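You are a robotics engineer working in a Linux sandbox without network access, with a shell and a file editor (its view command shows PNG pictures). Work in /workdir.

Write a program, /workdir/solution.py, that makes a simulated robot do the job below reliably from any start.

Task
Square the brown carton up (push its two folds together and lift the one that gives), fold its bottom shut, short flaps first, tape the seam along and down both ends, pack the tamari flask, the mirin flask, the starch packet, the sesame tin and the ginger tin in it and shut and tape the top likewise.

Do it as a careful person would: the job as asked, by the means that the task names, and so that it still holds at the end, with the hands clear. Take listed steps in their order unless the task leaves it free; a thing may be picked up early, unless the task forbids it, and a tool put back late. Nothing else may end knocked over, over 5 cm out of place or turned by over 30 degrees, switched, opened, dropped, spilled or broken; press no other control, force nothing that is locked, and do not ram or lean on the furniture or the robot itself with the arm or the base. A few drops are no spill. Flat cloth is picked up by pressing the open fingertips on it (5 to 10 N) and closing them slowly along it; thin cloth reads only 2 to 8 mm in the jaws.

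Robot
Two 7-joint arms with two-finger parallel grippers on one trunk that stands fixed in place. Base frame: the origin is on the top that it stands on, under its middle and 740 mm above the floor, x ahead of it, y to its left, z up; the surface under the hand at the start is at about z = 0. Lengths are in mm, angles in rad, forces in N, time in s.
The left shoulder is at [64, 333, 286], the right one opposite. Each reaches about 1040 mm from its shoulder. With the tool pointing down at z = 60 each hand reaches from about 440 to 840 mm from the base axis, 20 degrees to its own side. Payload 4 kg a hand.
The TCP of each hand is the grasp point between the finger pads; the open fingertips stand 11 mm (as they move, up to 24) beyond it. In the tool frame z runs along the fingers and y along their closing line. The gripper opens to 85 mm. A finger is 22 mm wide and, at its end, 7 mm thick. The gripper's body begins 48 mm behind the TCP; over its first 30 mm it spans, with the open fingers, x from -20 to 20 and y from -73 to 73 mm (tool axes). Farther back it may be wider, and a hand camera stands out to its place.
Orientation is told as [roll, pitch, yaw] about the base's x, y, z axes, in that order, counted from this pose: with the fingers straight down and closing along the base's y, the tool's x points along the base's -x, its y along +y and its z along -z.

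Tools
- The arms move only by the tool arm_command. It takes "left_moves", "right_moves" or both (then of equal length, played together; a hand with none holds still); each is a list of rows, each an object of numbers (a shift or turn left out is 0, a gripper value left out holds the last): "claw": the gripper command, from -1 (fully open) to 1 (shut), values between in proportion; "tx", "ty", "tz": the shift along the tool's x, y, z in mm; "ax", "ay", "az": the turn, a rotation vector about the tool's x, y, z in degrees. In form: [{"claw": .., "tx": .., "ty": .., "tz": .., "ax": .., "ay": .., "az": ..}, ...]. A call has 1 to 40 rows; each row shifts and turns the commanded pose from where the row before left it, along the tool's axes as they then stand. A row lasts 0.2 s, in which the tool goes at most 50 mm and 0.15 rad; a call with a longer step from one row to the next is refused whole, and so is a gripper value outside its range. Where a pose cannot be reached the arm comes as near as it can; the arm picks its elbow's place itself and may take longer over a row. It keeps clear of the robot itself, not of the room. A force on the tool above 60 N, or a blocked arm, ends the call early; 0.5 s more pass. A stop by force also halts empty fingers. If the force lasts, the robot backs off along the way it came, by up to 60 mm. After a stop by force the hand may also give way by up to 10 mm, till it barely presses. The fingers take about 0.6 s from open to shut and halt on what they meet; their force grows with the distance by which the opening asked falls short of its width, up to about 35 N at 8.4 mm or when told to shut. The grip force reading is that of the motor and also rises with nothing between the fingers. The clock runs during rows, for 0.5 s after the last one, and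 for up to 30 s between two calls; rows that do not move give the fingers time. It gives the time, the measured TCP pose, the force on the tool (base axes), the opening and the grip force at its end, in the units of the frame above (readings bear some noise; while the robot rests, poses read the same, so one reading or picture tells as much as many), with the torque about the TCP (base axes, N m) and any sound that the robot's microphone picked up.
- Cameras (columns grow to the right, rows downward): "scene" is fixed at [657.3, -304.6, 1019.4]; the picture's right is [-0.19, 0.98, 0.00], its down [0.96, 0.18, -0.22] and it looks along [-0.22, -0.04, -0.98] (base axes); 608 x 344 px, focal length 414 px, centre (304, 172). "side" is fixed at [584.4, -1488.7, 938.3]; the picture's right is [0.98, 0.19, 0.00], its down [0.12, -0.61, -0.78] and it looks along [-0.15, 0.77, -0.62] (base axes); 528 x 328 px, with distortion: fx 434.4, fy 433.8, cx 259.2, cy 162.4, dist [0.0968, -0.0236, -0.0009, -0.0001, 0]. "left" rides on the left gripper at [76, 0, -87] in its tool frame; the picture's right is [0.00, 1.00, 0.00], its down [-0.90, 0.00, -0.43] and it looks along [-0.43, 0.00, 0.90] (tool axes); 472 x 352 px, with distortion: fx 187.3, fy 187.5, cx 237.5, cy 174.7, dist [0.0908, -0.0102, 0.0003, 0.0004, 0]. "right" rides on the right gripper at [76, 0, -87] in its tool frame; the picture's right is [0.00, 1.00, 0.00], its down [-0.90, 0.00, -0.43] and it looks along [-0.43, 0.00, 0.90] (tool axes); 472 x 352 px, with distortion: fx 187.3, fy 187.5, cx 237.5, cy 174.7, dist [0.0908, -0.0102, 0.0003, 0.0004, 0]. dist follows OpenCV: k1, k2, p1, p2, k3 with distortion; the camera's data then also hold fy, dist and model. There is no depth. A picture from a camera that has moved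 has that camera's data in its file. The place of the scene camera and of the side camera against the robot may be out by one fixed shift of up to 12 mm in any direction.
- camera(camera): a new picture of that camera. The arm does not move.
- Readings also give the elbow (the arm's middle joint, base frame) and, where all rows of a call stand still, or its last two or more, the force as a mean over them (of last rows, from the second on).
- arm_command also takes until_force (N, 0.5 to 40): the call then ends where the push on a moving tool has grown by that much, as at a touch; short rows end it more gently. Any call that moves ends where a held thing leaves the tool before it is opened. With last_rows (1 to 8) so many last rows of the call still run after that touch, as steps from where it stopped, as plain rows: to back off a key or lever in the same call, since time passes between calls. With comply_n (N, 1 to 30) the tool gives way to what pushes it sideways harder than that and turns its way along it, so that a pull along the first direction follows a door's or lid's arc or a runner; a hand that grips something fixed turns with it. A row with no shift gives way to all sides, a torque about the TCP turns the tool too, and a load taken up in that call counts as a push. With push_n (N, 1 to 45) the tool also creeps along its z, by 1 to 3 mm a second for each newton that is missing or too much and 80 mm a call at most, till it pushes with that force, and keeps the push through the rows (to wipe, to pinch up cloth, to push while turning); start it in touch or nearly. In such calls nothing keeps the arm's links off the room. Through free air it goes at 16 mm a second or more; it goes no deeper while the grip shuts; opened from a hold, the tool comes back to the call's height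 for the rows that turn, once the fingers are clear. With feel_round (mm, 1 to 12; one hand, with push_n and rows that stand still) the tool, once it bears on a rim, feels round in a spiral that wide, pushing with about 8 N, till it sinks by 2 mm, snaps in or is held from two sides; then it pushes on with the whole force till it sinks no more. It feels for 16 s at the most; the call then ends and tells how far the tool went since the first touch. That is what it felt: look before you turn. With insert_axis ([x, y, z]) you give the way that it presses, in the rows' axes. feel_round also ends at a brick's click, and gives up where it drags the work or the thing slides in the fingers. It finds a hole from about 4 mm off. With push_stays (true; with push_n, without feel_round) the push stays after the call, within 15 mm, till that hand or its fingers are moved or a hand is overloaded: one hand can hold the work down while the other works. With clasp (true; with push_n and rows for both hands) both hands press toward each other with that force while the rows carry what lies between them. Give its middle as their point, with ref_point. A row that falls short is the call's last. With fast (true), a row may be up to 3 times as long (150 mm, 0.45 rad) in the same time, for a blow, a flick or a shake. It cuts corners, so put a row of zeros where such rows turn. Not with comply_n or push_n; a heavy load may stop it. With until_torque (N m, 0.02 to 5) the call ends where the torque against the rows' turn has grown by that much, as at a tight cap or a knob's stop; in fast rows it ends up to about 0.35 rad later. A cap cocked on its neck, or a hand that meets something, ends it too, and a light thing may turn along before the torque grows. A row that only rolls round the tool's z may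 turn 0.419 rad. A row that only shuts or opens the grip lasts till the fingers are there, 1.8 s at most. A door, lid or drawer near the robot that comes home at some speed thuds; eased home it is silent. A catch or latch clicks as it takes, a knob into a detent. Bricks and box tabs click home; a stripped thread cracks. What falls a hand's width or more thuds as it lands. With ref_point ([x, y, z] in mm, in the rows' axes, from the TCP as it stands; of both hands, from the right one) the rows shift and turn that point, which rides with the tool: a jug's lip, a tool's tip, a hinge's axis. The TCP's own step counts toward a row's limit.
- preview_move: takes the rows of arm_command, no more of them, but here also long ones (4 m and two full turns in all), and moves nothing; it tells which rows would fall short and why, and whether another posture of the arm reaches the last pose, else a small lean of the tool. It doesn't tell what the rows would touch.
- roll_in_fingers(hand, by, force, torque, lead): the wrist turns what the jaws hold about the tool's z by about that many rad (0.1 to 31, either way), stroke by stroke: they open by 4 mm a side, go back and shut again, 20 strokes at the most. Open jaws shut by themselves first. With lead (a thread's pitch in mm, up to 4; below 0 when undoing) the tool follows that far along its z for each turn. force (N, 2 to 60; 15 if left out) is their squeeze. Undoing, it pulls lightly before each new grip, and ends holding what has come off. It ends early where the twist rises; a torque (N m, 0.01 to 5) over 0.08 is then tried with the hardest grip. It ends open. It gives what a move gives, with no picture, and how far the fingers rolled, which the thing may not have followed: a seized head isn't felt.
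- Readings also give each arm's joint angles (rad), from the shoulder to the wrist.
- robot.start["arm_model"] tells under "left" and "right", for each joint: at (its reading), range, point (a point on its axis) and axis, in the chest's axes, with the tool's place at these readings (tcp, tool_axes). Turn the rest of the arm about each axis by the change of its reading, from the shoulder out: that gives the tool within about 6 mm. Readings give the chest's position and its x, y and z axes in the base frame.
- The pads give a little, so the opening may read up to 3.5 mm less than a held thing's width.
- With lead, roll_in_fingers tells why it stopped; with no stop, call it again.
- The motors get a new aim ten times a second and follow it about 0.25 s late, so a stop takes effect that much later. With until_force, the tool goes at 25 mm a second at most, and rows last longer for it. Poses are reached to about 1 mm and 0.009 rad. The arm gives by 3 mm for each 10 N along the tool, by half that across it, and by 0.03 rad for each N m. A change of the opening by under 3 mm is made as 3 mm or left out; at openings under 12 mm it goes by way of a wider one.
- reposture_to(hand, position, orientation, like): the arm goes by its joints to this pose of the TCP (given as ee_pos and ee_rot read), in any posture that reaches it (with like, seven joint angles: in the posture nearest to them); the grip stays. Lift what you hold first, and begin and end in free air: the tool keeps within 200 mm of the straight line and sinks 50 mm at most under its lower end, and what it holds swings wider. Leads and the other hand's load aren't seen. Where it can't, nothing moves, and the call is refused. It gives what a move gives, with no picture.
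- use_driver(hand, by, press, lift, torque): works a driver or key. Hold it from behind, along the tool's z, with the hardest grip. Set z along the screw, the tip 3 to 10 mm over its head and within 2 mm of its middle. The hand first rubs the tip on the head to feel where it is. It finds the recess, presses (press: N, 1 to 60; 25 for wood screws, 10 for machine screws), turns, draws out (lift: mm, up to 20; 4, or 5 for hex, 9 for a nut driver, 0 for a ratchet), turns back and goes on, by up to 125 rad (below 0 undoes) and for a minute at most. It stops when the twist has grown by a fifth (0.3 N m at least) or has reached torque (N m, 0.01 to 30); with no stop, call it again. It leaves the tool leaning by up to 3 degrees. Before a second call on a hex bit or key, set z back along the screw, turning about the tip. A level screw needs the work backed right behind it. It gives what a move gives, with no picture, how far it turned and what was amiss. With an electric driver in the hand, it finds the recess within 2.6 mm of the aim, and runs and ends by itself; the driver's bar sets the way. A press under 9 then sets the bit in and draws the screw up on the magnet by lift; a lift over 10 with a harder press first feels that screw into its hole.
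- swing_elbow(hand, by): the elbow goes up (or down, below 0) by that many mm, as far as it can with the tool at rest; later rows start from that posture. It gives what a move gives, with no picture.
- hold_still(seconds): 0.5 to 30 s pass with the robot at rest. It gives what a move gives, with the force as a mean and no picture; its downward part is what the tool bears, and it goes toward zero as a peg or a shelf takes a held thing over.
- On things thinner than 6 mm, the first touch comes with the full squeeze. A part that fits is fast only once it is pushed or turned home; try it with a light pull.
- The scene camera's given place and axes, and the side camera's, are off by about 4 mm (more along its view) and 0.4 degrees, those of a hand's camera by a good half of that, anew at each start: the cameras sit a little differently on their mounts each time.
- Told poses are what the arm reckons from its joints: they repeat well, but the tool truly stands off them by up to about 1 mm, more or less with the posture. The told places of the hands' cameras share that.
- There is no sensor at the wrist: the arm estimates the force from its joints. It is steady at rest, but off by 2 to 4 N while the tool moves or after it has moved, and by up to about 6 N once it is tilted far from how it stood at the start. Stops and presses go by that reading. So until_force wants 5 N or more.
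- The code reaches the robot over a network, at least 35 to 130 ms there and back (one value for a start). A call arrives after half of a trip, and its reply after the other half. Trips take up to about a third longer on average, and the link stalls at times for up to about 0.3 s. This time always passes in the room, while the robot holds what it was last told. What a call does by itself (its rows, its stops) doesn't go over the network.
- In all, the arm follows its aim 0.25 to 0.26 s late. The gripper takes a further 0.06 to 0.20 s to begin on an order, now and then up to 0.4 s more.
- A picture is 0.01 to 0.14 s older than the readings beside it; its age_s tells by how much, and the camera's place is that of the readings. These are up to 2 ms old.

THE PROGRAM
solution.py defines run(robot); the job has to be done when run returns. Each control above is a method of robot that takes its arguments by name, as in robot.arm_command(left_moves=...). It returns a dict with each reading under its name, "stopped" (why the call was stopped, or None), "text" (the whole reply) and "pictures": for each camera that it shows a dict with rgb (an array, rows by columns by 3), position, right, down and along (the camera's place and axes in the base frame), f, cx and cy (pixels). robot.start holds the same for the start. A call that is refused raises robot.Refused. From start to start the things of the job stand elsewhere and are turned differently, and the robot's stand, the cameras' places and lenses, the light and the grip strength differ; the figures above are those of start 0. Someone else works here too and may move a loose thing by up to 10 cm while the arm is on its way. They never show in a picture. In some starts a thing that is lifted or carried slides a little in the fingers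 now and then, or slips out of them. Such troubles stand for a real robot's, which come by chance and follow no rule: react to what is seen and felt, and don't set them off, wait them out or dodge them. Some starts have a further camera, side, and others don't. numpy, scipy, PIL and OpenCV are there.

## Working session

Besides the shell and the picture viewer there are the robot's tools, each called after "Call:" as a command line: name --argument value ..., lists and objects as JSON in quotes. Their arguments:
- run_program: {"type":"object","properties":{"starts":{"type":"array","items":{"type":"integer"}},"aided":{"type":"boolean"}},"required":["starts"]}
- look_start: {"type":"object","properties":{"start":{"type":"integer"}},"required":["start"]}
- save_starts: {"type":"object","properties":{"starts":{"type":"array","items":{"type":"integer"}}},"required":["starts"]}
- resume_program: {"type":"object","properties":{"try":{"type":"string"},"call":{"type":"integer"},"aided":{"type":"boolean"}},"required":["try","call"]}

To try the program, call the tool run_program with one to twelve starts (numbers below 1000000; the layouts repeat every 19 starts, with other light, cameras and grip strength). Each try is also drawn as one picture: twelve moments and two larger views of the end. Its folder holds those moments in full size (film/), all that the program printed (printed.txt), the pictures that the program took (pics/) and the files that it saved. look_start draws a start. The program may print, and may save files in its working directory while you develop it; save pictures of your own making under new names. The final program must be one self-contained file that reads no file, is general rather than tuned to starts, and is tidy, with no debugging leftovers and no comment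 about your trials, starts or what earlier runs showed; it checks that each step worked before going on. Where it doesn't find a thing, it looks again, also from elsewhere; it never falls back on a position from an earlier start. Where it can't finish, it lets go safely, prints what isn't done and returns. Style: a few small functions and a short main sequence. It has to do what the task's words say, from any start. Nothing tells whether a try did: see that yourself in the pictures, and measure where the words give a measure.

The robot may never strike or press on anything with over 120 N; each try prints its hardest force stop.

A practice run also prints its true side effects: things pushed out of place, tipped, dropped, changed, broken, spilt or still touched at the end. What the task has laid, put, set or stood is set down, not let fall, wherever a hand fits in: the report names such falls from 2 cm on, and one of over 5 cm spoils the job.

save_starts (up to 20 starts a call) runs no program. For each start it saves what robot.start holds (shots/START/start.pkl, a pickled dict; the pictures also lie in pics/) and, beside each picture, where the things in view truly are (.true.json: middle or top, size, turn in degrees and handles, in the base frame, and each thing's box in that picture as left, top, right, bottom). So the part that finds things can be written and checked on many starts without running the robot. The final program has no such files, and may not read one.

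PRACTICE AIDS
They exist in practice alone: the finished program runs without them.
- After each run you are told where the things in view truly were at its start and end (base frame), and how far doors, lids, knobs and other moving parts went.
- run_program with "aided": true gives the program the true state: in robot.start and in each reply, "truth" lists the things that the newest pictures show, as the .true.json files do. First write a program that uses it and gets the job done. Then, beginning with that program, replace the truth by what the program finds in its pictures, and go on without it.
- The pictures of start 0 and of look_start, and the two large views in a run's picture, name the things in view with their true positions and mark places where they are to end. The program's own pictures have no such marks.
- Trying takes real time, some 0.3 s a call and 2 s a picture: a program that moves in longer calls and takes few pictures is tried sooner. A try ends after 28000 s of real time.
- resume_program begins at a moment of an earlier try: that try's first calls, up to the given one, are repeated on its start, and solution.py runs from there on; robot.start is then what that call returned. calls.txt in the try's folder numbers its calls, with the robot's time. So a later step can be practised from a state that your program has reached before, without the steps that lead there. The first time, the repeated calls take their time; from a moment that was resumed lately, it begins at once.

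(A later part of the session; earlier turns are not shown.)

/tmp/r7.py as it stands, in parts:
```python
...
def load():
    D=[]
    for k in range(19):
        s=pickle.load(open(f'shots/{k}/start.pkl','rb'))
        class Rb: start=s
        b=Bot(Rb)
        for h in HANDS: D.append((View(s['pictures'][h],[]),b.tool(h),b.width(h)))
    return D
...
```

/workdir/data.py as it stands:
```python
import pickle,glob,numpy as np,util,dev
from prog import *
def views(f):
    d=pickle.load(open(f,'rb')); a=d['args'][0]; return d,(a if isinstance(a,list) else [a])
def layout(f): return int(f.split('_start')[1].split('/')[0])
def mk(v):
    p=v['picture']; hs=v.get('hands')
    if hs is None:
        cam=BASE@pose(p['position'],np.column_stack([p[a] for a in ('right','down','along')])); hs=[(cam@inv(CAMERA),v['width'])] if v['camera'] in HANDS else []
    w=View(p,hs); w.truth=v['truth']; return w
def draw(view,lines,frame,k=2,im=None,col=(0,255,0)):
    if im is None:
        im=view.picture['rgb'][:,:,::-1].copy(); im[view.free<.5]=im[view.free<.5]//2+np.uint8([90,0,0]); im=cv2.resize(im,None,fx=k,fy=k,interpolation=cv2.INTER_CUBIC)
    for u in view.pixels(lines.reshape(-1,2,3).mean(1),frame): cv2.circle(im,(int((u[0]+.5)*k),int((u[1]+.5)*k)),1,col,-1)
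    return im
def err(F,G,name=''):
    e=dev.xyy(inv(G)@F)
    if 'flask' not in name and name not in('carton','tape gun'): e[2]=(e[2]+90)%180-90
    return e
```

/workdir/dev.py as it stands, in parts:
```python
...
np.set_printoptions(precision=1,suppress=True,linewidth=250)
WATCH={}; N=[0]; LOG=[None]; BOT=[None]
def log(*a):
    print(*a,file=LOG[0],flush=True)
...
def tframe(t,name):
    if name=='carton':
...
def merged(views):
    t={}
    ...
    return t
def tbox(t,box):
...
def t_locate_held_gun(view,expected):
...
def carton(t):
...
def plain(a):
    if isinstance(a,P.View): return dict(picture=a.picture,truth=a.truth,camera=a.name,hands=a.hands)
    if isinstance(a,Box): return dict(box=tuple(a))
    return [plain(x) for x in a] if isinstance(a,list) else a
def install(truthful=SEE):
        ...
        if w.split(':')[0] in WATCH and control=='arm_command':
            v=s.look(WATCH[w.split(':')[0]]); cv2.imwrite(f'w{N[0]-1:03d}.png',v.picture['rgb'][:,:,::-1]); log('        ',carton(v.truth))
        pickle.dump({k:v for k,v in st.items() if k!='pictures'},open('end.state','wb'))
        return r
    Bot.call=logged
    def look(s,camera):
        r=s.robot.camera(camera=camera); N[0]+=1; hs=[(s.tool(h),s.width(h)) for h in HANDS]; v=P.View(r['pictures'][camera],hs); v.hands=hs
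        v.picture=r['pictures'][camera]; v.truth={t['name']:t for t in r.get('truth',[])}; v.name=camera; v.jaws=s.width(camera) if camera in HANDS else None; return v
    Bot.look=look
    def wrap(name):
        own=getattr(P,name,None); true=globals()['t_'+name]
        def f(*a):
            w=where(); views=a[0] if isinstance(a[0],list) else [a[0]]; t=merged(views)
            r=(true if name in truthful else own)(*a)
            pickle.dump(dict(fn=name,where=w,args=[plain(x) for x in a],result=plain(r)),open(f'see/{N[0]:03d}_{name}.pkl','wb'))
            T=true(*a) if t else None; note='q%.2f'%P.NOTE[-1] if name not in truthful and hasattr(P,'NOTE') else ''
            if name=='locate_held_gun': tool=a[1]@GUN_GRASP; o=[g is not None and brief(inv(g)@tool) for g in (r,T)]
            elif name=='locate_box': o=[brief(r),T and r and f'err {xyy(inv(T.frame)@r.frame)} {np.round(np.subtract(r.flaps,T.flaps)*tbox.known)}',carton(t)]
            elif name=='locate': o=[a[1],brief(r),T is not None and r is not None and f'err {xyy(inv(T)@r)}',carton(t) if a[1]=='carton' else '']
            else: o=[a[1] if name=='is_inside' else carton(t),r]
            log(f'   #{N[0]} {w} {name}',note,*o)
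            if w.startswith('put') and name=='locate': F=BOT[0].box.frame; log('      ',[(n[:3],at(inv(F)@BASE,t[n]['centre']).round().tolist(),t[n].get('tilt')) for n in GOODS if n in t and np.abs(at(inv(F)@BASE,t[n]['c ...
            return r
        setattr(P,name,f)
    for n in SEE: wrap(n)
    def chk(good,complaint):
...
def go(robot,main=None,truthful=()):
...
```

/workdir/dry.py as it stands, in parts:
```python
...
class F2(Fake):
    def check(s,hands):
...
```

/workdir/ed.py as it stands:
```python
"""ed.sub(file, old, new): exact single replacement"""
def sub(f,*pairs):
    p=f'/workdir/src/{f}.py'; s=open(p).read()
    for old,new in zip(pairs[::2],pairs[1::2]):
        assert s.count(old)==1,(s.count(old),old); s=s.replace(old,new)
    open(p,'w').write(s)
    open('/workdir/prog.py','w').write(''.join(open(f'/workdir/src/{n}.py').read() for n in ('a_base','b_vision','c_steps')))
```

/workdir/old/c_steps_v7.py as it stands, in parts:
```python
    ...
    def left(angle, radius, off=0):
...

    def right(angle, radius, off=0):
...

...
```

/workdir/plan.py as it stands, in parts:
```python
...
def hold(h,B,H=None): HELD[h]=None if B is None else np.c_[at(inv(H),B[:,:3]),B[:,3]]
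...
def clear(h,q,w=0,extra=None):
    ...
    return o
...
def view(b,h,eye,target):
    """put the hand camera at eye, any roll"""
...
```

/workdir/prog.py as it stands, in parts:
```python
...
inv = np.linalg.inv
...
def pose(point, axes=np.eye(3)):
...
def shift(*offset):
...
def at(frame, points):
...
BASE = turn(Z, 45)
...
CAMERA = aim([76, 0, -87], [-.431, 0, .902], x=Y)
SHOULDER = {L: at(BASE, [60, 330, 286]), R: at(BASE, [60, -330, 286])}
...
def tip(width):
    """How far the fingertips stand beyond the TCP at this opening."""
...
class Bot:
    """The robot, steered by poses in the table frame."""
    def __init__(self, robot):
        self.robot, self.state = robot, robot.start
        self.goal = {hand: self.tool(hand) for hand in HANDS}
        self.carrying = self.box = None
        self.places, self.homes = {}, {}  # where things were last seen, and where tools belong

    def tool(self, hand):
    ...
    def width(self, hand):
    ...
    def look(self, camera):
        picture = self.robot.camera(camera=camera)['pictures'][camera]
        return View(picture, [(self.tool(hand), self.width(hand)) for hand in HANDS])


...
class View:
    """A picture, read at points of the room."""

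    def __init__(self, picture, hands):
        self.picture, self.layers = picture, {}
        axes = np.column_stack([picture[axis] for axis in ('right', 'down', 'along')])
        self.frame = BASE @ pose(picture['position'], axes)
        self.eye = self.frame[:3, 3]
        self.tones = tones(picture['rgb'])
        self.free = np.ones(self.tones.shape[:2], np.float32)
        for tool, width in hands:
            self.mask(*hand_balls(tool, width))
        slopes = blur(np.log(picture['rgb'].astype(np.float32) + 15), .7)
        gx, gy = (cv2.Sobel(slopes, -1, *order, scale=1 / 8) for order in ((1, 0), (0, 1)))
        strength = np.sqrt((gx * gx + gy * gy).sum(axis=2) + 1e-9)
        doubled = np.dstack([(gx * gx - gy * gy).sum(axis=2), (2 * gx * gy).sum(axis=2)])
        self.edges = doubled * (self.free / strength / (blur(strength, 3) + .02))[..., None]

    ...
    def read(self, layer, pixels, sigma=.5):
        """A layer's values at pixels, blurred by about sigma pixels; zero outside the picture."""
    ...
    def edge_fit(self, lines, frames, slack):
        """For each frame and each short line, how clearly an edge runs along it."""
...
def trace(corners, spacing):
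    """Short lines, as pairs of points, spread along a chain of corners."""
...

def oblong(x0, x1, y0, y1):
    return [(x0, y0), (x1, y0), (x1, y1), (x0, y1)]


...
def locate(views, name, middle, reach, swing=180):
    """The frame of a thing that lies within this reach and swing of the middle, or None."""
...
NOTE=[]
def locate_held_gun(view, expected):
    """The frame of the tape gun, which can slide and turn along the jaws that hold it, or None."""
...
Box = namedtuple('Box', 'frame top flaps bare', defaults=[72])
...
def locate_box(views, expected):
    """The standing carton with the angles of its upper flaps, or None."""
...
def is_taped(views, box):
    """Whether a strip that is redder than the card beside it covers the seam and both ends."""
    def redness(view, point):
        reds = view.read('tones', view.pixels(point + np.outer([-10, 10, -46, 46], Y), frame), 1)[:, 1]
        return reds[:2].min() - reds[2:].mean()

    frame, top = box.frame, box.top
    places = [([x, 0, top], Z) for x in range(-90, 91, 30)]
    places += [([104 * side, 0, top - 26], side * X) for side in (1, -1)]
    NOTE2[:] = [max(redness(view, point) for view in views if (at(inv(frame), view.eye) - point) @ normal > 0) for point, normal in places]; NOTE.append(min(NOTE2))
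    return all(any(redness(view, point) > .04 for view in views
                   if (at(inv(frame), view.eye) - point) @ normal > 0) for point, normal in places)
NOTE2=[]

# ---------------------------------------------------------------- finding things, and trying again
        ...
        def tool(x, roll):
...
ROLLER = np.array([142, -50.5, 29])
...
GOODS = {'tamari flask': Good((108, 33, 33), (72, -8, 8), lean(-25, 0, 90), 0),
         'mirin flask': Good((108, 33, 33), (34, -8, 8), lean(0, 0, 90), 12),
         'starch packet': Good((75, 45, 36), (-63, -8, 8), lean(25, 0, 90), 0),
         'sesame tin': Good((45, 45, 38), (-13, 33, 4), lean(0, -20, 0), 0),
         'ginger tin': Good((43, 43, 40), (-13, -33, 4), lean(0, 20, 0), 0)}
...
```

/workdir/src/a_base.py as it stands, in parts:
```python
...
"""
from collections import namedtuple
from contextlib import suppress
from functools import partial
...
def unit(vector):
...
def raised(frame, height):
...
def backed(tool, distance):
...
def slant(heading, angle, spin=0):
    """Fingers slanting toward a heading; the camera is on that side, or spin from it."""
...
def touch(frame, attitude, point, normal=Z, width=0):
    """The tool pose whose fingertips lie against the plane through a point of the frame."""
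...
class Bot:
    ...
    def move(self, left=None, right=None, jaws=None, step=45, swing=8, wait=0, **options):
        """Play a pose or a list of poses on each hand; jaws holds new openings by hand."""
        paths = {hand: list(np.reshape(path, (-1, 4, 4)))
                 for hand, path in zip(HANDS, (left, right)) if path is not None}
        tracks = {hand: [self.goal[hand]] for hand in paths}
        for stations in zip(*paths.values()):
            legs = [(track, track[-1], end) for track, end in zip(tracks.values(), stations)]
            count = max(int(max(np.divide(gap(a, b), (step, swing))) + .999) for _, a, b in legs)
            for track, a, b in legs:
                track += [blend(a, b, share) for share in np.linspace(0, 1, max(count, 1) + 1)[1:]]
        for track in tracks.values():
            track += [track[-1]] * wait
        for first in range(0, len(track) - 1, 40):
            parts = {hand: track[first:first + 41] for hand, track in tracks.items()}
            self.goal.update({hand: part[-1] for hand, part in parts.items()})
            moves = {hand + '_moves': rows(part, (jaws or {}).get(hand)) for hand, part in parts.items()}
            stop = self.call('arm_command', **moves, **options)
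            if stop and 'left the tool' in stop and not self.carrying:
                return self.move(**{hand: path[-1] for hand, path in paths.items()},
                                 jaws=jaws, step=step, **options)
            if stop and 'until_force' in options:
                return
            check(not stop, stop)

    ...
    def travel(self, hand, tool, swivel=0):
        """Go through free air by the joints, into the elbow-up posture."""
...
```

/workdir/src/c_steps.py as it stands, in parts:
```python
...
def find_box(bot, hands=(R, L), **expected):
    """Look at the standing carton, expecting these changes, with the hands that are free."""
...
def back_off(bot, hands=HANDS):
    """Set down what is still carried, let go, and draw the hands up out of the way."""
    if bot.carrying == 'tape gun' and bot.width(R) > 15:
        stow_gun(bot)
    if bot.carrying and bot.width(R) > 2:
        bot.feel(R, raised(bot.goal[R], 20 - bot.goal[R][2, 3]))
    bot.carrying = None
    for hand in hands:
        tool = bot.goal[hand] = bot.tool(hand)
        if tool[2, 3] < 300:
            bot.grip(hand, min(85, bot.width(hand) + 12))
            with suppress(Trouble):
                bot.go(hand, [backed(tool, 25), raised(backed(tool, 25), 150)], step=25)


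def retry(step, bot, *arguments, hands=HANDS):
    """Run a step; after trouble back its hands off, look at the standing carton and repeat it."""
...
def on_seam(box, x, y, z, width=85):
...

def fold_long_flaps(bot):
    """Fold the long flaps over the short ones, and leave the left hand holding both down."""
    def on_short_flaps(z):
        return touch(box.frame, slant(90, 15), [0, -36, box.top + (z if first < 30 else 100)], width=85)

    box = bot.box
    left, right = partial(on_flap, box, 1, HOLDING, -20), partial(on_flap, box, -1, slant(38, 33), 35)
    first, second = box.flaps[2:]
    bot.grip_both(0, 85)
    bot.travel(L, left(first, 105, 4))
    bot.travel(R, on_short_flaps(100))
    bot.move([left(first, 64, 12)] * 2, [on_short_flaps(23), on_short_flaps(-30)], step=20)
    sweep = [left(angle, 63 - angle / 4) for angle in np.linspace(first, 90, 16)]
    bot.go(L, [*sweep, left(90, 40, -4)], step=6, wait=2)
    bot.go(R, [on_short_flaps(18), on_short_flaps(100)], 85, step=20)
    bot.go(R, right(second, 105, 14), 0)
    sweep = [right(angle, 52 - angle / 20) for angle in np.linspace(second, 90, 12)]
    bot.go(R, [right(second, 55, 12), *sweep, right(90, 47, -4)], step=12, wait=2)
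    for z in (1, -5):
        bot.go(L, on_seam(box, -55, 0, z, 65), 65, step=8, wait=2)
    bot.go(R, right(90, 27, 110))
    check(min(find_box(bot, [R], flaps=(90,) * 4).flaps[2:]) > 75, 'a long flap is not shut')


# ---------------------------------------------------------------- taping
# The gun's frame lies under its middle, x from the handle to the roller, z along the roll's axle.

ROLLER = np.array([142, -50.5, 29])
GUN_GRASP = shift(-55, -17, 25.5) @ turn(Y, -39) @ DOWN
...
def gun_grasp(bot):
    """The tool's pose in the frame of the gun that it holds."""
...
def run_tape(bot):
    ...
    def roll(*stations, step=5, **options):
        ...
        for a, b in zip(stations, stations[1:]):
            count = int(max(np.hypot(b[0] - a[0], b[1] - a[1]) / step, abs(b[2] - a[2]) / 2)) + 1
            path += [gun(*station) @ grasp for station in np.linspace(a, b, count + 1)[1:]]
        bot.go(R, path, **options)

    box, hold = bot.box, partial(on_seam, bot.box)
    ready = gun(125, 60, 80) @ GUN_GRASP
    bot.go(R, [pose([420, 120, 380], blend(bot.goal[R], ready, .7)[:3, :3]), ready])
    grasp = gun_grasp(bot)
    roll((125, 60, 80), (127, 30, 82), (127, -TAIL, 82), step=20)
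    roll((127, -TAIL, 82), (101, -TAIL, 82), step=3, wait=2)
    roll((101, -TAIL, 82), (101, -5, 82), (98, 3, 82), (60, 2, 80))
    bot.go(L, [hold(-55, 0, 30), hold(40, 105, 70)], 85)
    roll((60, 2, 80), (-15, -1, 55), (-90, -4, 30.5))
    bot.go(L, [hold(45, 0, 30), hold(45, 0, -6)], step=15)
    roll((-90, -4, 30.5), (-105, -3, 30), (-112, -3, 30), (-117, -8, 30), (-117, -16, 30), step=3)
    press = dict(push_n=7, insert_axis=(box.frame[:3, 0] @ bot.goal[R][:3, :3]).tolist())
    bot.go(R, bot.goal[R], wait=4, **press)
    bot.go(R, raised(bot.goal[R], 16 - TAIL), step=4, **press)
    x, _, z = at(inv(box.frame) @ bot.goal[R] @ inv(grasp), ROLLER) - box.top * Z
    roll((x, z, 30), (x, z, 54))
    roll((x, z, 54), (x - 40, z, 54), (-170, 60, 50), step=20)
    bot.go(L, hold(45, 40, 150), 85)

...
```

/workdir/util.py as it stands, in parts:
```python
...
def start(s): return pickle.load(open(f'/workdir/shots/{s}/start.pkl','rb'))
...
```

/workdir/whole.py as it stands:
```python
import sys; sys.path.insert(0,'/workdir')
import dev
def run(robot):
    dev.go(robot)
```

```bash
cd /workdir && python - <<'E'
from ed import sub
sub('b_vision','''    def __init__(self, picture, hands):
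        self.picture, self.layers = picture, {}
        axes = np.column_stack([picture[axis] for axis in ('right', 'down', 'along')])
        self.frame = BASE @ pose(picture['position'], axes)
''','''    def __init__(self, picture, hands=(), mount=0):
        self.picture, self.layers = picture, {}
        axes = np.column_stack([picture[axis] for axis in ('right', 'down', 'along')])
        self.frame = BASE @ pose(picture['position'], axes) @ shift(mount)
''','''def oblong(x0, x1, y0, y1):''','''def mount_error(view, tool, width):
    """How far a hand's camera sits from its told place, judged by the edges of the finger pads."""
    inner = trace([(11, 0, 0), (-11, 0, 0), (-11, 0, -37)], 4)
    side = trace([(11, 2, 0), (11, 7, 0), (11, 7, -37), (11, 2, -37), (11, 2, 0)], 3)
    pad = np.vstack([inner, side]) + [0, width / 2, tip(width)]
    lines, offset = np.vstack([pad, pad * [1, -1, 1]]), 0
    for step, count in ((1, 11), (.4, 3), (.15, 3)):
        offsets = offset + step * (np.argwhere(np.ones([2 * count + 1] * 3)) - count)
        frames = tool @ np.array([shift(offset) for offset in offsets])
        ratings = view.edge_fit(lines, frames, step / 2).mean(axis=1)
        offset = offsets[ratings.argmax()]
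    NOTE.append(ratings.max())
    return -offset @ CAMERA[:3, :3] * (ratings.max() > .55)


def oblong(x0, x1, y0, y1):''')
sub('a_base','''        self.carrying = self.box = None
''','''        self.mounts = {hand: mount_error(View(robot.start['pictures'][hand]), self.tool(hand),
                                         self.width(hand)) for hand in HANDS}
        self.carrying = self.box = None
''','''        return View(picture, [(self.tool(hand), self.width(hand)) for hand in HANDS])''',
'''        hands = [(self.tool(hand), self.width(hand)) for hand in HANDS]
        return View(picture, hands, self.mounts[camera])''')
s=open('dev.py').read()
s=s.replace("v=P.View(r['pictures'][camera],hs); v.hands=hs","v=P.View(r['pictures'][camera],hs,s.mounts.get(camera,0)); v.hands=hs; v.mount=s.mounts.get(camera,0)")
s=s.replace("camera=a.name,hands=a.hands)","camera=a.name,hands=a.hands,mount=a.mount)")
s=s.replace("    Bot.look=look\n","""    Bot.look=look
    init=Bot.__init__
    def init2(s,robot):
        if RUN:
            real=P.mount_error,P.View; P.mount_error=P.View=lambda *a:0; robot.start['pictures']={L:0,R:0,**robot.start.get('pictures',{})}
            init(s,robot); P.mount_error,P.View=real; s.mounts=pickle.load(open(f'/workdir/runs/{RUN[0]}/mounts.pkl','rb'))
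        else: init(s,robot); log('   mounts',*s.mounts.values(),np.round(P.NOTE[-2:],2)*100)
        pickle.dump(s.mounts,open('mounts.pkl','wb'))
    Bot.__init__=init2
""").replace("WATCH={};","WATCH={}; RUN=[];")
open('dev.py','w').write(s)
s=open('data.py').read()
s=s.replace("def mk(v):","def mk(v,mount=None):").replace("w=View(p,hs);","w=View(p,hs,v.get('mount',0) if mount is None else mount);")
open('data.py','w').write(s)
E
cp whole.py solution.py; cat > /tmp/r8.py <<'E'
import sys; sys.path.insert(0,'/workdir')
from data import *
import prog as P
for run in ('067_start114','067_start115','067_start123'):
    fs=sorted(glob.glob(f'runs/{run}/see/*.pkl')); M={}
    for f in fs:
        for v in views(f)[1]:
            h=v['camera']
            if h not in M and v['hands'][h==R][1]>84: M[h]=mount_error(View(v['picture']),*v['hands'][h==R])
        if len(M)==2: break
    pickle.dump(M,open(f'runs/{run}/mounts.pkl','wb')); print(run,M)
    E={}
    for f in fs:
        d,vs=views(f)
        if d['fn']=='is_taped' or d['result'] is None or d['where'].startswith(('survey','put')) or (d['fn']=='locate' and len(E.get(d['args'][1],[]))>1) or (d['fn']=='locate_box' and len(E.get('box',[]))>9): continue
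        V=[mk(v,M[v['camera']]) for v in vs]; a=d['args']
        if d['fn']=='locate_held_gun':
            T=dev.t_locate_held_gun(V[0],a[1]); r=locate_held_gun(V[0],a[1])
            if T is not None: E.setdefault('held',[]).append([*(at(inv(T)@x,ROLLER)-ROLLER for x in (d['result'],r))])
        elif d['fn']=='locate':
            T=dev.tframe(V[0].truth,a[1]); r=locate(V,a[1],a[2],110,40)
            if T is not None and r is not None: E.setdefault(a[1],[]).append([err(x,T,a[1]) for x in (d['result'],r)])
        else:
            e=Box(*a[1]['box']); T=dev.tbox(dev.merged(V),e); r=locate_box(V,e)
            if T and r: E.setdefault('box',[]).append([err(x,T.frame) for x in (d['result']['box'][0],r.frame)])
    for k,e in E.items():
        e=np.array(e); print('  ',k,len(e),'before',e[:,0].mean(0),np.abs(e[:,0]).max(0),'after',e[:,1].mean(0),np.abs(e[:,1]).max(0))
E
python /tmp/r8.py
```

```text
067_start114 {'right': array([ 1.4,  0.7, -6.7]), 'left': array([-1.6, -1. , -2.9])}
   carton 2 before [ 2.5 -1.6 -1.3] [2.8 1.7 1.4] after [ 2.2 -0.7 -0.5] [2.5 1.  0.7]
   box 10 before [ 1.3 -1.2  0.1] [7.2 3.9 1.7] after [ 1.1 -0.3  0.1] [4.4 2.3 1.7]
   tape gun 2 before [-2.4  1.4  0.3] [2.4 1.5 0.3] after [-0.6  0.4  0.1] [0.7 0.4 0.1]
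   held 6 before [ 1.5  0.  -5.7] [2.9 0.  6.8] after [ 0.  -0.   0.7] [1.  0.  1.6]
   tamari flask 1 before [-0.6  0.8 -0.3] [0.6 0.8 0.3] after [ 0.2 -0.6 -0.3] [0.2 0.6 0.3]
   mirin flask 1 before [ 1.6 -1.7  0. ] [1.6 1.7 0. ] after [ 0.6 -0.1  0.4] [0.6 0.1 0.4]
   starch packet 1 before [-1.1 -3.4 -0.3] [1.1 3.4 0.3] after [-1.1 -2.3 -0.9] [1.1 2.3 0.9]
   sesame tin 1 before [ 2.1  0.1 -1.3] [2.1 0.1 1.3] after [ 0.9 -0.5 -1.1] [0.9 0.5 1.1]
   ginger tin 1 before [-1.6 -1.5  0. ] [1.6 1.5 0. ] after [-0.5 -0.3 -0.4] [0.5 0.3 0.4]
067_start115 {'right': array([ 0.6,  0.1, -4.9]), 'left': array([-1.1, -2.4, -5.1])}
   carton 2 before [ 2.6 -2.  -0.7] [2.7 3.9 1.4] after [ 2.3 -2.7 -0.9] [2.8 2.9 1.3]
   box 10 before [-1.  -1.3  0.4] [8.3 3.5 1.4] after [-0.8  0.   0. ] [3.  5.  1.4]
   tape gun 2 before [-1.4  0.2 -0.1] [1.5 0.2 0.3] after [-1.5  0.1 -0.3] [1.8 0.1 0.5]
   held 6 before [ 2.1 -0.  -4.6] [4.  0.  5.8] after [ 0.3  0.  -0.2] [2.1 0.  1.6]
   tamari flask 1 before [ 2.2 -0.6 -0.2] [2.2 0.6 0.2] after [1.  0.1 0.4] [1.  0.1 0.4]
   mirin flask 1 before [ 2.3 -0.6 -1.3] [2.3 0.6 1.3] after [ 2.1  0.2 -1. ] [2.1 0.2 1. ]
   starch packet 1 before [-0.5 -2.7  0. ] [0.5 2.7 0. ] after [-0.8 -2.  -0.1] [0.8 2.  0.1]
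   sesame tin 1 before [-0.3 -0.2 -0.4] [0.3 0.2 0.4] after [ 0.1  0.2 -0.9] [0.1 0.2 0.9]
   ginger tin 1 before [0.1 0.3 0.5] [0.1 0.3 0.5] after [-0.5  0.4  0.3] [0.5 0.4 0.3]
067_start123 {'right': array([-1.8, -0.7,  0.8]), 'left': array([-1. , -1.1,  3.6])}
   carton 2 before [ 2.1 -1.2  0.3] [2.4 2.2 0.7] after [2.8 0.2 0.2] [3.2 1.4 0.7]
   box 6 before [-1.6 -1.2  0.4] [4.  4.2 1.7] after [-2.6 -0.7 -0.3] [4.7 3.9 1.6]
   tape gun 1 before [ 1.8 -1.1 -0.3] [1.8 1.1 0.3] after [ 2.2  0.7 -0.3] [2.2 0.7 0.3]
   held 3 before [-0. -0. -0.] [0.4 0.  0.7] after [ 0.3 -0.  -1.2] [0.4 0.  1.5]
```

```bash
cd /workdir && grep -ho 'stopped[^;]*' runs/0[4-7]*/log.txt | sed 's/row [0-9]*/row N/' | sort | uniq -c | sort -rn | head -8; cat > /tmp/r9.py <<'E'
import sys; sys.path.insert(0,'/workdir')
from data import *
last={}
for f in sorted(glob.glob(f'runs/{sys.argv[1]}/see/*.pkl')):
    d,vs=views(f)
    for v in vs:
        for n,t in v['truth'].items():
            if n in GOODS:
                p=at(BASE,t['centre'])
                if n not in last or np.linalg.norm(p-last[n])>2.5: print(f.split('/')[-1],d['where'],n,p,t['yaw']+45); last[n]=p
E
python /tmp/r9.py 067_start123
```

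```text
     19 stopped in row N (right hand): the held thing left the tool
      6 stopped in row N (left hand): the arm was blocked (hand on the other arm)
      3 stopped in row N (right hand): the force on the tool changed by as much as was asked
      2 stopped in row N (left hand): the held thing left the tool
008_locate.pkl survey:585 tamari flask [ 458.9 -191.6   17. ] 41.0
008_locate.pkl survey:585 mirin flask [391.7 118.8  17. ] 175.0
008_locate.pkl survey:585 starch packet [470.9 -33.9  18. ] 70.0
008_locate.pkl survey:585 sesame tin [493.6 149.9  19. ] -112.0
008_locate.pkl survey:585 ginger tin [465.3  52.3  20. ] -93.0
051_locate_box.pkl find_box:617 mirin flask [411.5 114.6  17. ] 182.0
```

```bash
cd /workdir && python - <<'E'
from ed import sub
sub('a_base','''from collections import namedtuple
''','''import re
from collections import namedtuple
''','''            if stop and 'left the tool' in stop and not self.carrying:
                return self.move(**{hand: path[-1] for hand, path in paths.items()},
                                 jaws=jaws, step=step, **options)
''','''            parted = re.search(r'row (\\d+) \\((\\w+) hand\\): the held thing left', stop or '')
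            if parted and not (self.carrying and parted[2] == R):  # a hand that only pressed came free
                rest = {hand: track[first + int(parted[1]):] for hand, track in tracks.items()}
                return self.move(**rest, jaws=jaws, step=step, **options)
''')
sub('b_vision','''    frame, top = box.frame, box.top
    places = [([x, 0, top], Z) for x in range(-90, 91, 30)]
    places += [([104 * side, 0, top - 26], side * X) for side in (1, -1)]
    NOTE2[:] = [max(redness(view, point) for view in views if (at(inv(frame), view.eye) - point) @ normal > 0) for point, normal in places]; NOTE.append(min(NOTE2))
    return all(any(redness(view, point) > .04 for view in views
                   if (at(inv(frame), view.eye) - point) @ normal > 0) for point, normal in places)
NOTE2=[]
''','''    def covered(point, normal):
        NOTE.append(max(redness(view, point) for view in views if (at(inv(frame), view.eye) - point) @ normal > 0))
        return any(redness(view, point) > .04 for view in views
                   if (at(inv(frame), view.eye) - point) @ normal > 0)

    frame, top = box.frame, box.top
    seam = [covered([x, 0, top], Z) for x in range(-90, 91, 30)]  # glare may hide it here and there
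    return sum(seam) >= 5 and all(covered([104 * side, 0, top - 26], side * X) for side in (1, -1))
''')
sub('c_steps','''            with suppress(Trouble):
                bot.go(hand, [backed(tool, 25), raised(backed(tool, 25), 150)], step=25)
''','''            clear = raised(backed(tool, 25), 90)
            homeward = 70 * unit(SHOULDER[hand] + 400 * Z - clear[:3, 3])
            with suppress(Trouble):
                bot.go(hand, [backed(tool, 25), clear, shift(homeward) @ clear], step=25)
''',
'''        return touch(box.frame, slant(90, 15), [0, -36, box.top + (z if first < 30 else 100)], width=85)
''','''        return touch(box.frame, slant(90, 15), [0, -36, box.top + z], width=85)
''',
'''    bot.travel(R, on_short_flaps(100))
    bot.move([left(first, 64, 12)] * 2, [on_short_flaps(23), on_short_flaps(-30)], step=20)
    sweep = [left(angle, 63 - angle / 4) for angle in np.linspace(first, 90, 16)]
    bot.go(L, [*sweep, left(90, 40, -4)], step=6, wait=2)
    bot.go(R, [on_short_flaps(18), on_short_flaps(100)], 85, step=20)
    bot.go(R, right(second, 105, 14), 0)
''','''    bot.go(L, left(first, 64, 12), step=20)
    if first < 30:
        bot.travel(R, on_short_flaps(100))
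        bot.go(R, [on_short_flaps(23), on_short_flaps(-30)], step=20)
    sweep = [left(angle, 63 - angle / 4) for angle in np.linspace(first, 90, 16)]
    bot.go(L, [*sweep, left(90, 40, -4)], step=6, wait=2)
    if first < 30:
        bot.go(R, [on_short_flaps(18), on_short_flaps(100)], 85, step=20)
    bot.go(R, right(second, 105, 14), 0)
''',
'''    bot.go(R, right(90, 27, 110))
    check(min(find_box(bot, [R], flaps=(90,) * 4).flaps[2:]) > 75, 'a long flap is not shut')
''','''    bot.go(R, right(90, 27, 110))


def press_long_flaps(bot):
    """Hold down long flaps that are already more than half shut."""
    bot.travel(L, on_seam(bot.box, -55, 0, 80))
    bot.go(L, on_seam(bot.box, -55, 0, -5), step=8, wait=2)
''',
'''    fold_long_flaps(bot)
    retry(fetch_gun''','''    (fold_long_flaps if min(bot.box.flaps[2:]) < 45 else press_long_flaps)(bot)
    check(min(find_box(bot, [R], flaps=(90,) * 4).flaps[2:]) > 75, 'a long flap is not shut')
    retry(fetch_gun''',
'''    roll((60, 2, 80), (-15, -1, 55), (-90, -4, 30.5))
    bot.go(L, [hold(45, 0, 30), hold(45, 0, -6)], step=15)
''','''    grasp = gun_grasp(bot)
    roll((60, 2, 80), (-15, -1, 55))
    grasp = gun_grasp(bot)
    roll((-15, -1, 55), (-90, -4, 30.5))
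    bot.go(L, [hold(45, 0, 30), hold(45, 0, -6)], step=15)
''')
s=open('dev.py').read()
s=s.replace("else: o=[a[1] if name=='is_inside' else carton(t),r]","else: o=[np.round(np.multiply(P.NOTE[-9:],100)),r,carton(t)]")
open('dev.py','w').write(s)
E
cat dry.py | head -50
```

```text
"""dry.py layouts...: the whole program on the fake robot"""
import sys,os,pickle,traceback,numpy as np
import plan, util, prog as P, dev
from prog import *
from plan import Fake,boxdist,balls,bb,clear,jmargin,tab
[plan.FIXED.pop(k) for k in ('goods','leaflet','leaflet2')]
os.makedirs('/tmp/dry',exist_ok=True); os.chdir('/tmp/dry')
W={}; LIM=float(os.environ.get('LIM',12))
class F2(Fake):
    def check(s,hands):
        b=W['bot']
        for h in hands:
            if h=='right': plan.HELD[h]=None if not b or b.carrying!='tape gun' else np.c_[at(inv(GUN_GRASP),plan.GUN[:,:3]+29*Z),plan.GUN[:,3]]
            c=clear(h,s.q[h],s.w[h]); c['joint']=jmargin(h,s.q[h])*100; c.pop('table') if b and b.carrying=='tape gun' else 0
            c['arms']=bb(*[np.vstack(balls(k,s.q[k],s.w[k])) for k in HANDS])
            A=np.vstack(balls(h,s.q[h],s.w[h])); A=A[A[:,3]>(0 if s.trav else 20)]; Pt=tab(A[:,:3])
            for n,f in W['things'].items():
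                if n in GOODS and (not b or b.carrying!=n): z=np.array(GOODS[n].size); c[n[:3]]=(boxdist(at(inv(f),Pt),-z*[.5,.5,0],z*[.5,.5,1])-A[:,3]).min()
            AA=np.vstack(balls(h,s.q[h],s.w[h])); z=np.array(BACK_OF_TABLE[1]); c['leaflet']=(boxdist(at(inv(BACK_OF_TABLE[0]),tab(AA[:,:3])),-z*[.5,.5,0],z*[.5,.5,1])-AA[:,3]).min()
            if W.get('box') and s.trav:
                F,top,fl,_=W['box']; Q=at(inv(F),Pt); d=[boxdist(Q,np.array([-104,-74,0]),np.array([104,74,top]))]
                for i,a in enumerate(fl):
                    G=turn(Z,(0,180,90,-90)[i])@shift(102 if i<2 else 72,0,top-2)@turn(Y,-a); hw=70 if i<2 else 100
                    d.append(boxdist(at(inv(G),Q),np.array([-2,-hw,0]),np.array([2,hw,72])))
                c['box']=(np.min(d,axis=0)-A[:,3]).min()+8
            for k,v in c.items():
                if v<s.worst.get((h,k),(LIM,))[0]: s.worst[h,k]=(v,s.q[h].round(2).tolist())
    def report(s):
        if s.worst: W['msgs'].append(f'{s.n} {dev.where()} '+'; '.join(f'{h[0]}.{k} {v[0]:.0f}'+(f' {v[1]}' if k=='joint' else '') for (h,k),v in s.worst.items()))
        s.worst={}; s.n+=1; s.log.append((dict(s.q),dict(s.w)))
    def arm_command(s,**k): s.trav=False; return Fake.arm_command(s,**k)
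    def reposture_to(s,**k): s.trav=True; return Fake.reposture_to(s,**k)
oi=Bot.__init__
def init(s,r): oi(s,r); W['bot']=s
Bot.__init__=init; Bot.look=lambda s,c:None
oc=P.check
P.check=lambda g,c: None if 'finger' in str(c) else oc(g,c)
P.locate=lambda v,n,f,r:W['things'].pop(n) if r==30 else W['things'][n]
def lb(v,e): W['box']=e; return e
P.locate_box=lb; P.gun_grasp=lambda *a:GUN_GRASP; P.is_taped=lambda *a:True
def ins(v,n,b): W['things'].pop(n); return True
P.is_inside=ins
sg=P.slide_gun
def slide(bot,goal):
    ol=P.locate; k=[0]
    def l(v,n,f,r):
        k[0]+=1
        if k[0]==2: W['things'][n]=goal
        return W['things'][n]
    P.locate=l
```

```bash
cd /workdir && ls && wc -l src/*.py && cat src/a_base.py
```

```text
__pycache__
build.sh
data.py
dev.py
dry.py
dv.py
ed.py
ev.sh
lg.sh
lib.py
mont.py
old
pics
plan.py
prog.py
runs
shots
solution.py
src
start0
steps.py
tm.py
util.py
v
whole.py
  292 src/a_base.py
  284 src/b_vision.py
  625 src/c_steps.py
 1201 total
"""Square up a flat carton, tape its bottom, pack five goods into it and tape its top.

Lengths are in mm and angles in degrees; poses are 4 x 4 matrices in the table frame, which is
the base frame turned so that x runs along the table and y toward the wall.
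"""
import re
from collections import namedtuple
from contextlib import suppress
from functools import partial

import cv2
import numpy as np
from scipy.spatial.transform import Rotation

L, R = HANDS = 'left', 'right'
X, Y, Z = np.eye(3)
inv = np.linalg.inv


class Trouble(Exception):
    """A step did not go as planned."""


def check(good, complaint):
    if not good:
        raise Trouble(complaint)


# ---------------------------------------------------------------- geometry

def sin(degrees):
    return np.sin(np.radians(degrees))


def cos(degrees):
    return np.cos(np.radians(degrees))


def unit(vector):
    return np.asarray(vector, float) / np.linalg.norm(vector)


def pose(point, axes=np.eye(3)):
    frame = np.eye(4)
    frame[:3, :3], frame[:3, 3] = axes, point
    return frame


def shift(*offset):
    return pose(np.ravel(offset))


def turn(axis, degrees):
    return pose(0, Rotation.from_rotvec(axis * np.radians(degrees)).as_matrix())


def spot(x, y, yaw, z=0):
    return shift(x, y, z) @ turn(Z, yaw)


def aim(point, z, x=None, y=None):
    """The frame at a point with this z axis and its x (or y) axis near the one given."""
    z = unit(z)
    x = np.cross(y, z) if x is None else np.asarray(x, float)
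    x = unit(x - z * (x @ z))
    return pose(point, np.column_stack([x, np.cross(z, x), z]))


def at(frame, points):
    return np.asarray(points, float) @ frame[:3, :3].T + frame[:3, 3]


def raised(frame, height):
    return shift(0, 0, height) @ frame


def backed(tool, distance):
    return tool @ shift(0, 0, -distance)


def rotation_between(a, b):
    return Rotation.from_matrix(a[:3, :3].T @ b[:3, :3]).as_rotvec()


def blend(a, b, share):
    part = Rotation.from_rotvec(rotation_between(a, b) * share).as_matrix()
    return pose(a[:3, 3] + share * (b[:3, 3] - a[:3, 3]), a[:3, :3] @ part)


def gap(a, b):
    """Distance and angle between two poses."""
    return np.linalg.norm(a[:3, 3] - b[:3, 3]), np.degrees(np.linalg.norm(rotation_between(a, b)))


def near(a, b, distance, angle):
    return np.all(np.less(gap(a, b), (distance, angle)))


# ---------------------------------------------------------------- arms and hands

BASE = turn(Z, 45)
DOWN = aim(0, -Z, x=X)
CAMERA = aim([76, 0, -87], [-.431, 0, .902], x=Y)
SHOULDER = {L: at(BASE, [60, 330, 286]), R: at(BASE, [60, -330, 286])}
UPPER_ARM, FOREARM, WRIST = 421, 314.4, 309.5
JOINT_RANGE = np.array([3.05, 2.2, 3.05, 2.53, 3.05, 2.04, 3.05])


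def tip(width):
    """How far the fingertips stand beyond the TCP at this opening."""
    return 24 - 57 * (1 - np.sqrt(1 - ((width / 2 - 5) / 57) ** 2))


def lean(toward_x, toward_y, spin):
    """Fingers down with the camera at heading spin, and the wrist leaning toward +x and +y."""
    return turn(X, -toward_y) @ turn(Y, toward_x) @ turn(Z, spin) @ DOWN


def slant(heading, angle, spin=0):
    """Fingers slanting toward a heading; the camera is on that side, or spin from it."""
    return turn(Z, heading) @ turn(Y, -angle) @ turn(Z, spin) @ DOWN


def touch(frame, attitude, point, normal=Z, width=0):
    """The tool pose whose fingertips lie against the plane through a point of the frame."""
    across = np.abs(normal @ attitude[:3, :3])
    stand_off = 10 * across[0] + (width / 2 + 6) * across[1]
    return backed(frame @ shift(point + normal * stand_off) @ attitude, tip(width))


def watch(eye, target, top, tilt):
    """The tool pose whose camera sees the target tilt degrees above the picture's middle."""
    view = aim(eye, np.subtract(target, eye), y=-np.asarray(top, float))
    return view @ turn(X, -tilt) @ inv(CAMERA)


def limbs(hand, tool, swivel=0):
    """Elbow and wrist, from the shoulder, with the elbow swivelled out of its highest place."""
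    wrist = at(tool, [0, 0, -WRIST]) - SHOULDER[hand]
    span, along = np.clip(np.linalg.norm(wrist), 110, 735), unit(wrist)
    up = unit(Z - along * along[2])
    foot = (UPPER_ARM ** 2 - FOREARM ** 2 + span ** 2) / (2 * span)
    outward = up * cos(swivel) + np.cross(along, up) * sin(swivel)
    return foot * along + np.sqrt(UPPER_ARM ** 2 - foot ** 2) * outward, wrist


def posture(hand, tool, swivel=0):
    """The joint angles (rad) that put the tool there with the elbow up."""
    elbow, wrist = (point @ BASE[:3, :3] for point in limbs(hand, tool, swivel))
    q1, q2 = np.arctan2(elbow[1], elbow[0]), np.arccos(elbow[2] / UPPER_ARM)
    if elbow[:2] @ wrist[:2] < 0:
        q1, q2 = q1 - np.copysign(np.pi, q1), -q2
    upper = Rotation.from_euler('ZY', [q1, q2]).as_matrix()
    forearm = unit(wrist - elbow) @ upper
    q3, q4 = np.arctan2(forearm[1], forearm[0]), np.arccos(forearm[2])
    lower = upper @ Rotation.from_euler('ZY', [q3, q4]).as_matrix()
    rest = lower.T @ (inv(BASE) @ tool @ turn(Z, 180))[:3, :3]
    q5, q6, q7 = Rotation.from_matrix(rest).as_euler('ZYZ')
    side = 1 if hand == L else -1
    return np.array([-side * q1, q2, side * q3, q4, side * q5, q6, side * q7])


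def reaches(hand, *tools):
    """Whether the arm takes all these poses with some play left in its joints."""
    return all(np.linalg.norm(limbs(hand, tool)[1]) < 725
               and np.all(np.abs(posture(hand, tool)) < JOINT_RANGE - .06) for tool in tools)


def hand_balls(tool, width):
    """Centres and radii of balls that fill the hand."""
    end = tip(width)
    finger = [(x, width / 2 + 3.5, end - z, 4.5) for x in (-6, 6) for z in (4, 12, 20)]
    finger += [(x, width / 2 + 8, end - 32, 8) for x in (-6, 6)]
    finger += [(0, width / 2 + 12, end - 48, 14), (0, width / 5 + 40, -58, 16),
               (0, width / 8 + 46, -74, 17), (55, 25, -175, 20)]
    body = [(0, 0, -68, 21), (76, 0, -97, 24), (50, 0, -115, 14), (-52, 0, -118, 24)]
    body += [(0, 0, -z, 42) for z in range(100, 320, 35)]
    balls = np.vstack([finger, np.multiply(finger, [1, -1, 1, 1]), body])
    return at(tool, balls[:, :3]), balls[:, 3]


def clearance(hand, tool, width, blocks):
    """The hand's distance from its own arm and from blocks, each a frame on the table and a size."""
    centres, radii = hand_balls(tool, width)
    elbow = limbs(hand, tool)[0]
    arm = SHOULDER[hand] + np.vstack([np.linspace(-250 * Z, 0, 6), np.linspace(0, .8 * elbow, 8)])
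    distances = [np.linalg.norm(centres[:, None] - arm, axis=2).min(axis=1) - 65]
    for frame, size in blocks:
        half = np.divide(size, 2)
        outside = np.abs(at(inv(frame), centres) - half * Z) - half
        distances.append(np.linalg.norm(np.maximum(outside, 0), axis=1))
    return (np.array(distances) - radii).min()


class Bot:
    """The robot, steered by poses in the table frame."""

    def __init__(self, robot):
        self.robot, self.state = robot, robot.start
        self.goal = {hand: self.tool(hand) for hand in HANDS}
        self.mounts = {hand: mount_error(View(robot.start['pictures'][hand]), self.tool(hand),
                                         self.width(hand)) for hand in HANDS}
        self.carrying = self.box = None
        self.places, self.homes = {}, {}  # where things were last seen, and where tools belong

    def tool(self, hand):
        axes = Rotation.from_euler('xyz', self.state[hand + '_ee_rot']).as_matrix()
        return BASE @ pose(self.state[hand + '_ee_pos'], axes) @ turn(Y, 180)

    def force(self, hand):
        return BASE[:3, :3] @ self.state[hand + '_force']

    def width(self, hand):
        return self.state[hand + '_gripper_width']

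    def call(self, control, **arguments):
        """Use a control, and tell what stopped it short, if anything."""
        try:
            self.state = getattr(self.robot, control)(**arguments)
        except self.robot.Refused as refusal:
            raise Trouble(f'a move was refused: {refusal}')
        stop = self.state['stopped'] or ('out of reach' in self.state['text'] and 'out of reach')
        if stop or 'push_n' in arguments:
            self.goal.update({hand: self.tool(hand) for hand in HANDS
                              if self.state['stopped'] or hand + '_moves' in arguments})
        return stop

    def move(self, left=None, right=None, jaws=None, step=45, swing=8, wait=0, **options):
        """Play a pose or a list of poses on each hand; jaws holds new openings by hand."""
        paths = {hand: list(np.reshape(path, (-1, 4, 4)))
                 for hand, path in zip(HANDS, (left, right)) if path is not None}
        tracks = {hand: [self.goal[hand]] for hand in paths}
        for stations in zip(*paths.values()):
            legs = [(track, track[-1], end) for track, end in zip(tracks.values(), stations)]
            count = max(int(max(np.divide(gap(a, b), (step, swing))) + .999) for _, a, b in legs)
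            for track, a, b in legs:
                track += [blend(a, b, share) for share in np.linspace(0, 1, max(count, 1) + 1)[1:]]
        for track in tracks.values():
            track += [track[-1]] * wait
        for first in range(0, len(track) - 1, 40):
            parts = {hand: track[first:first + 41] for hand, track in tracks.items()}
            self.goal.update({hand: part[-1] for hand, part in parts.items()})
            moves = {hand + '_moves': rows(part, (jaws or {}).get(hand)) for hand, part in parts.items()}
            stop = self.call('arm_command', **moves, **options)
            parted = re.search(r'row (\d+) \((\w+) hand\): the held thing left', stop or '')
            if parted and not (self.carrying and parted[2] == R):  # a hand that only pressed came free
                rest = {hand: track[first + int(parted[1]):] for hand, track in tracks.items()}
                return self.move(**rest, jaws=jaws, step=step, **options)
            if stop and 'until_force' in options:
                return
            check(not stop, stop)

    def go(self, hand, path, width=None, **options):
        self.move(**{hand: path}, jaws={hand: width}, **options)

    def feel(self, hand, tool, step=5):
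        """Go toward a pose, and stop at a touch."""
        self.go(hand, tool, step=step, until_force=9)

    def grip(self, hand, width):
        self.go(hand, self.goal[hand], width)

    def grip_both(self, left, right):
        self.move(self.goal[L], self.goal[R], {L: left, R: right}, wait=3)

    def travel(self, hand, tool, swivel=0):
        """Go through free air by the joints, into the elbow-up posture."""
        if near(self.goal[hand], tool, .1, .1):
            return
        target = inv(BASE) @ tool @ turn(Y, 180)
        self.goal[hand] = tool
        stop = self.call('reposture_to', hand=hand, position=target[:3, 3].tolist(),
                         orientation=Rotation.from_matrix(target[:3, :3]).as_euler('xyz').tolist(),
                         like=posture(hand, tool, swivel).tolist())
        check(not stop, stop)

    def look(self, camera):
        picture = self.robot.camera(camera=camera)['pictures'][camera]
        hands = [(self.tool(hand), self.width(hand)) for hand in HANDS]
        return View(picture, hands, self.mounts[camera])


def rows(track, width):
    """The arm_command rows that lead along a list of poses."""
    result = []
    for a, b in zip(track, track[1:]):
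        step = *(inv(a) @ b)[:3, 3], *np.degrees(rotation_between(a, b))
        result.append(dict(zip(('tx', 'ty', 'tz', 'ax', 'ay', 'az'), map(float, step))))
    if width is not None:
        result[0]['claw'] = float(np.clip(1 - 2 * width / 85, -1, 1))
    return result
```

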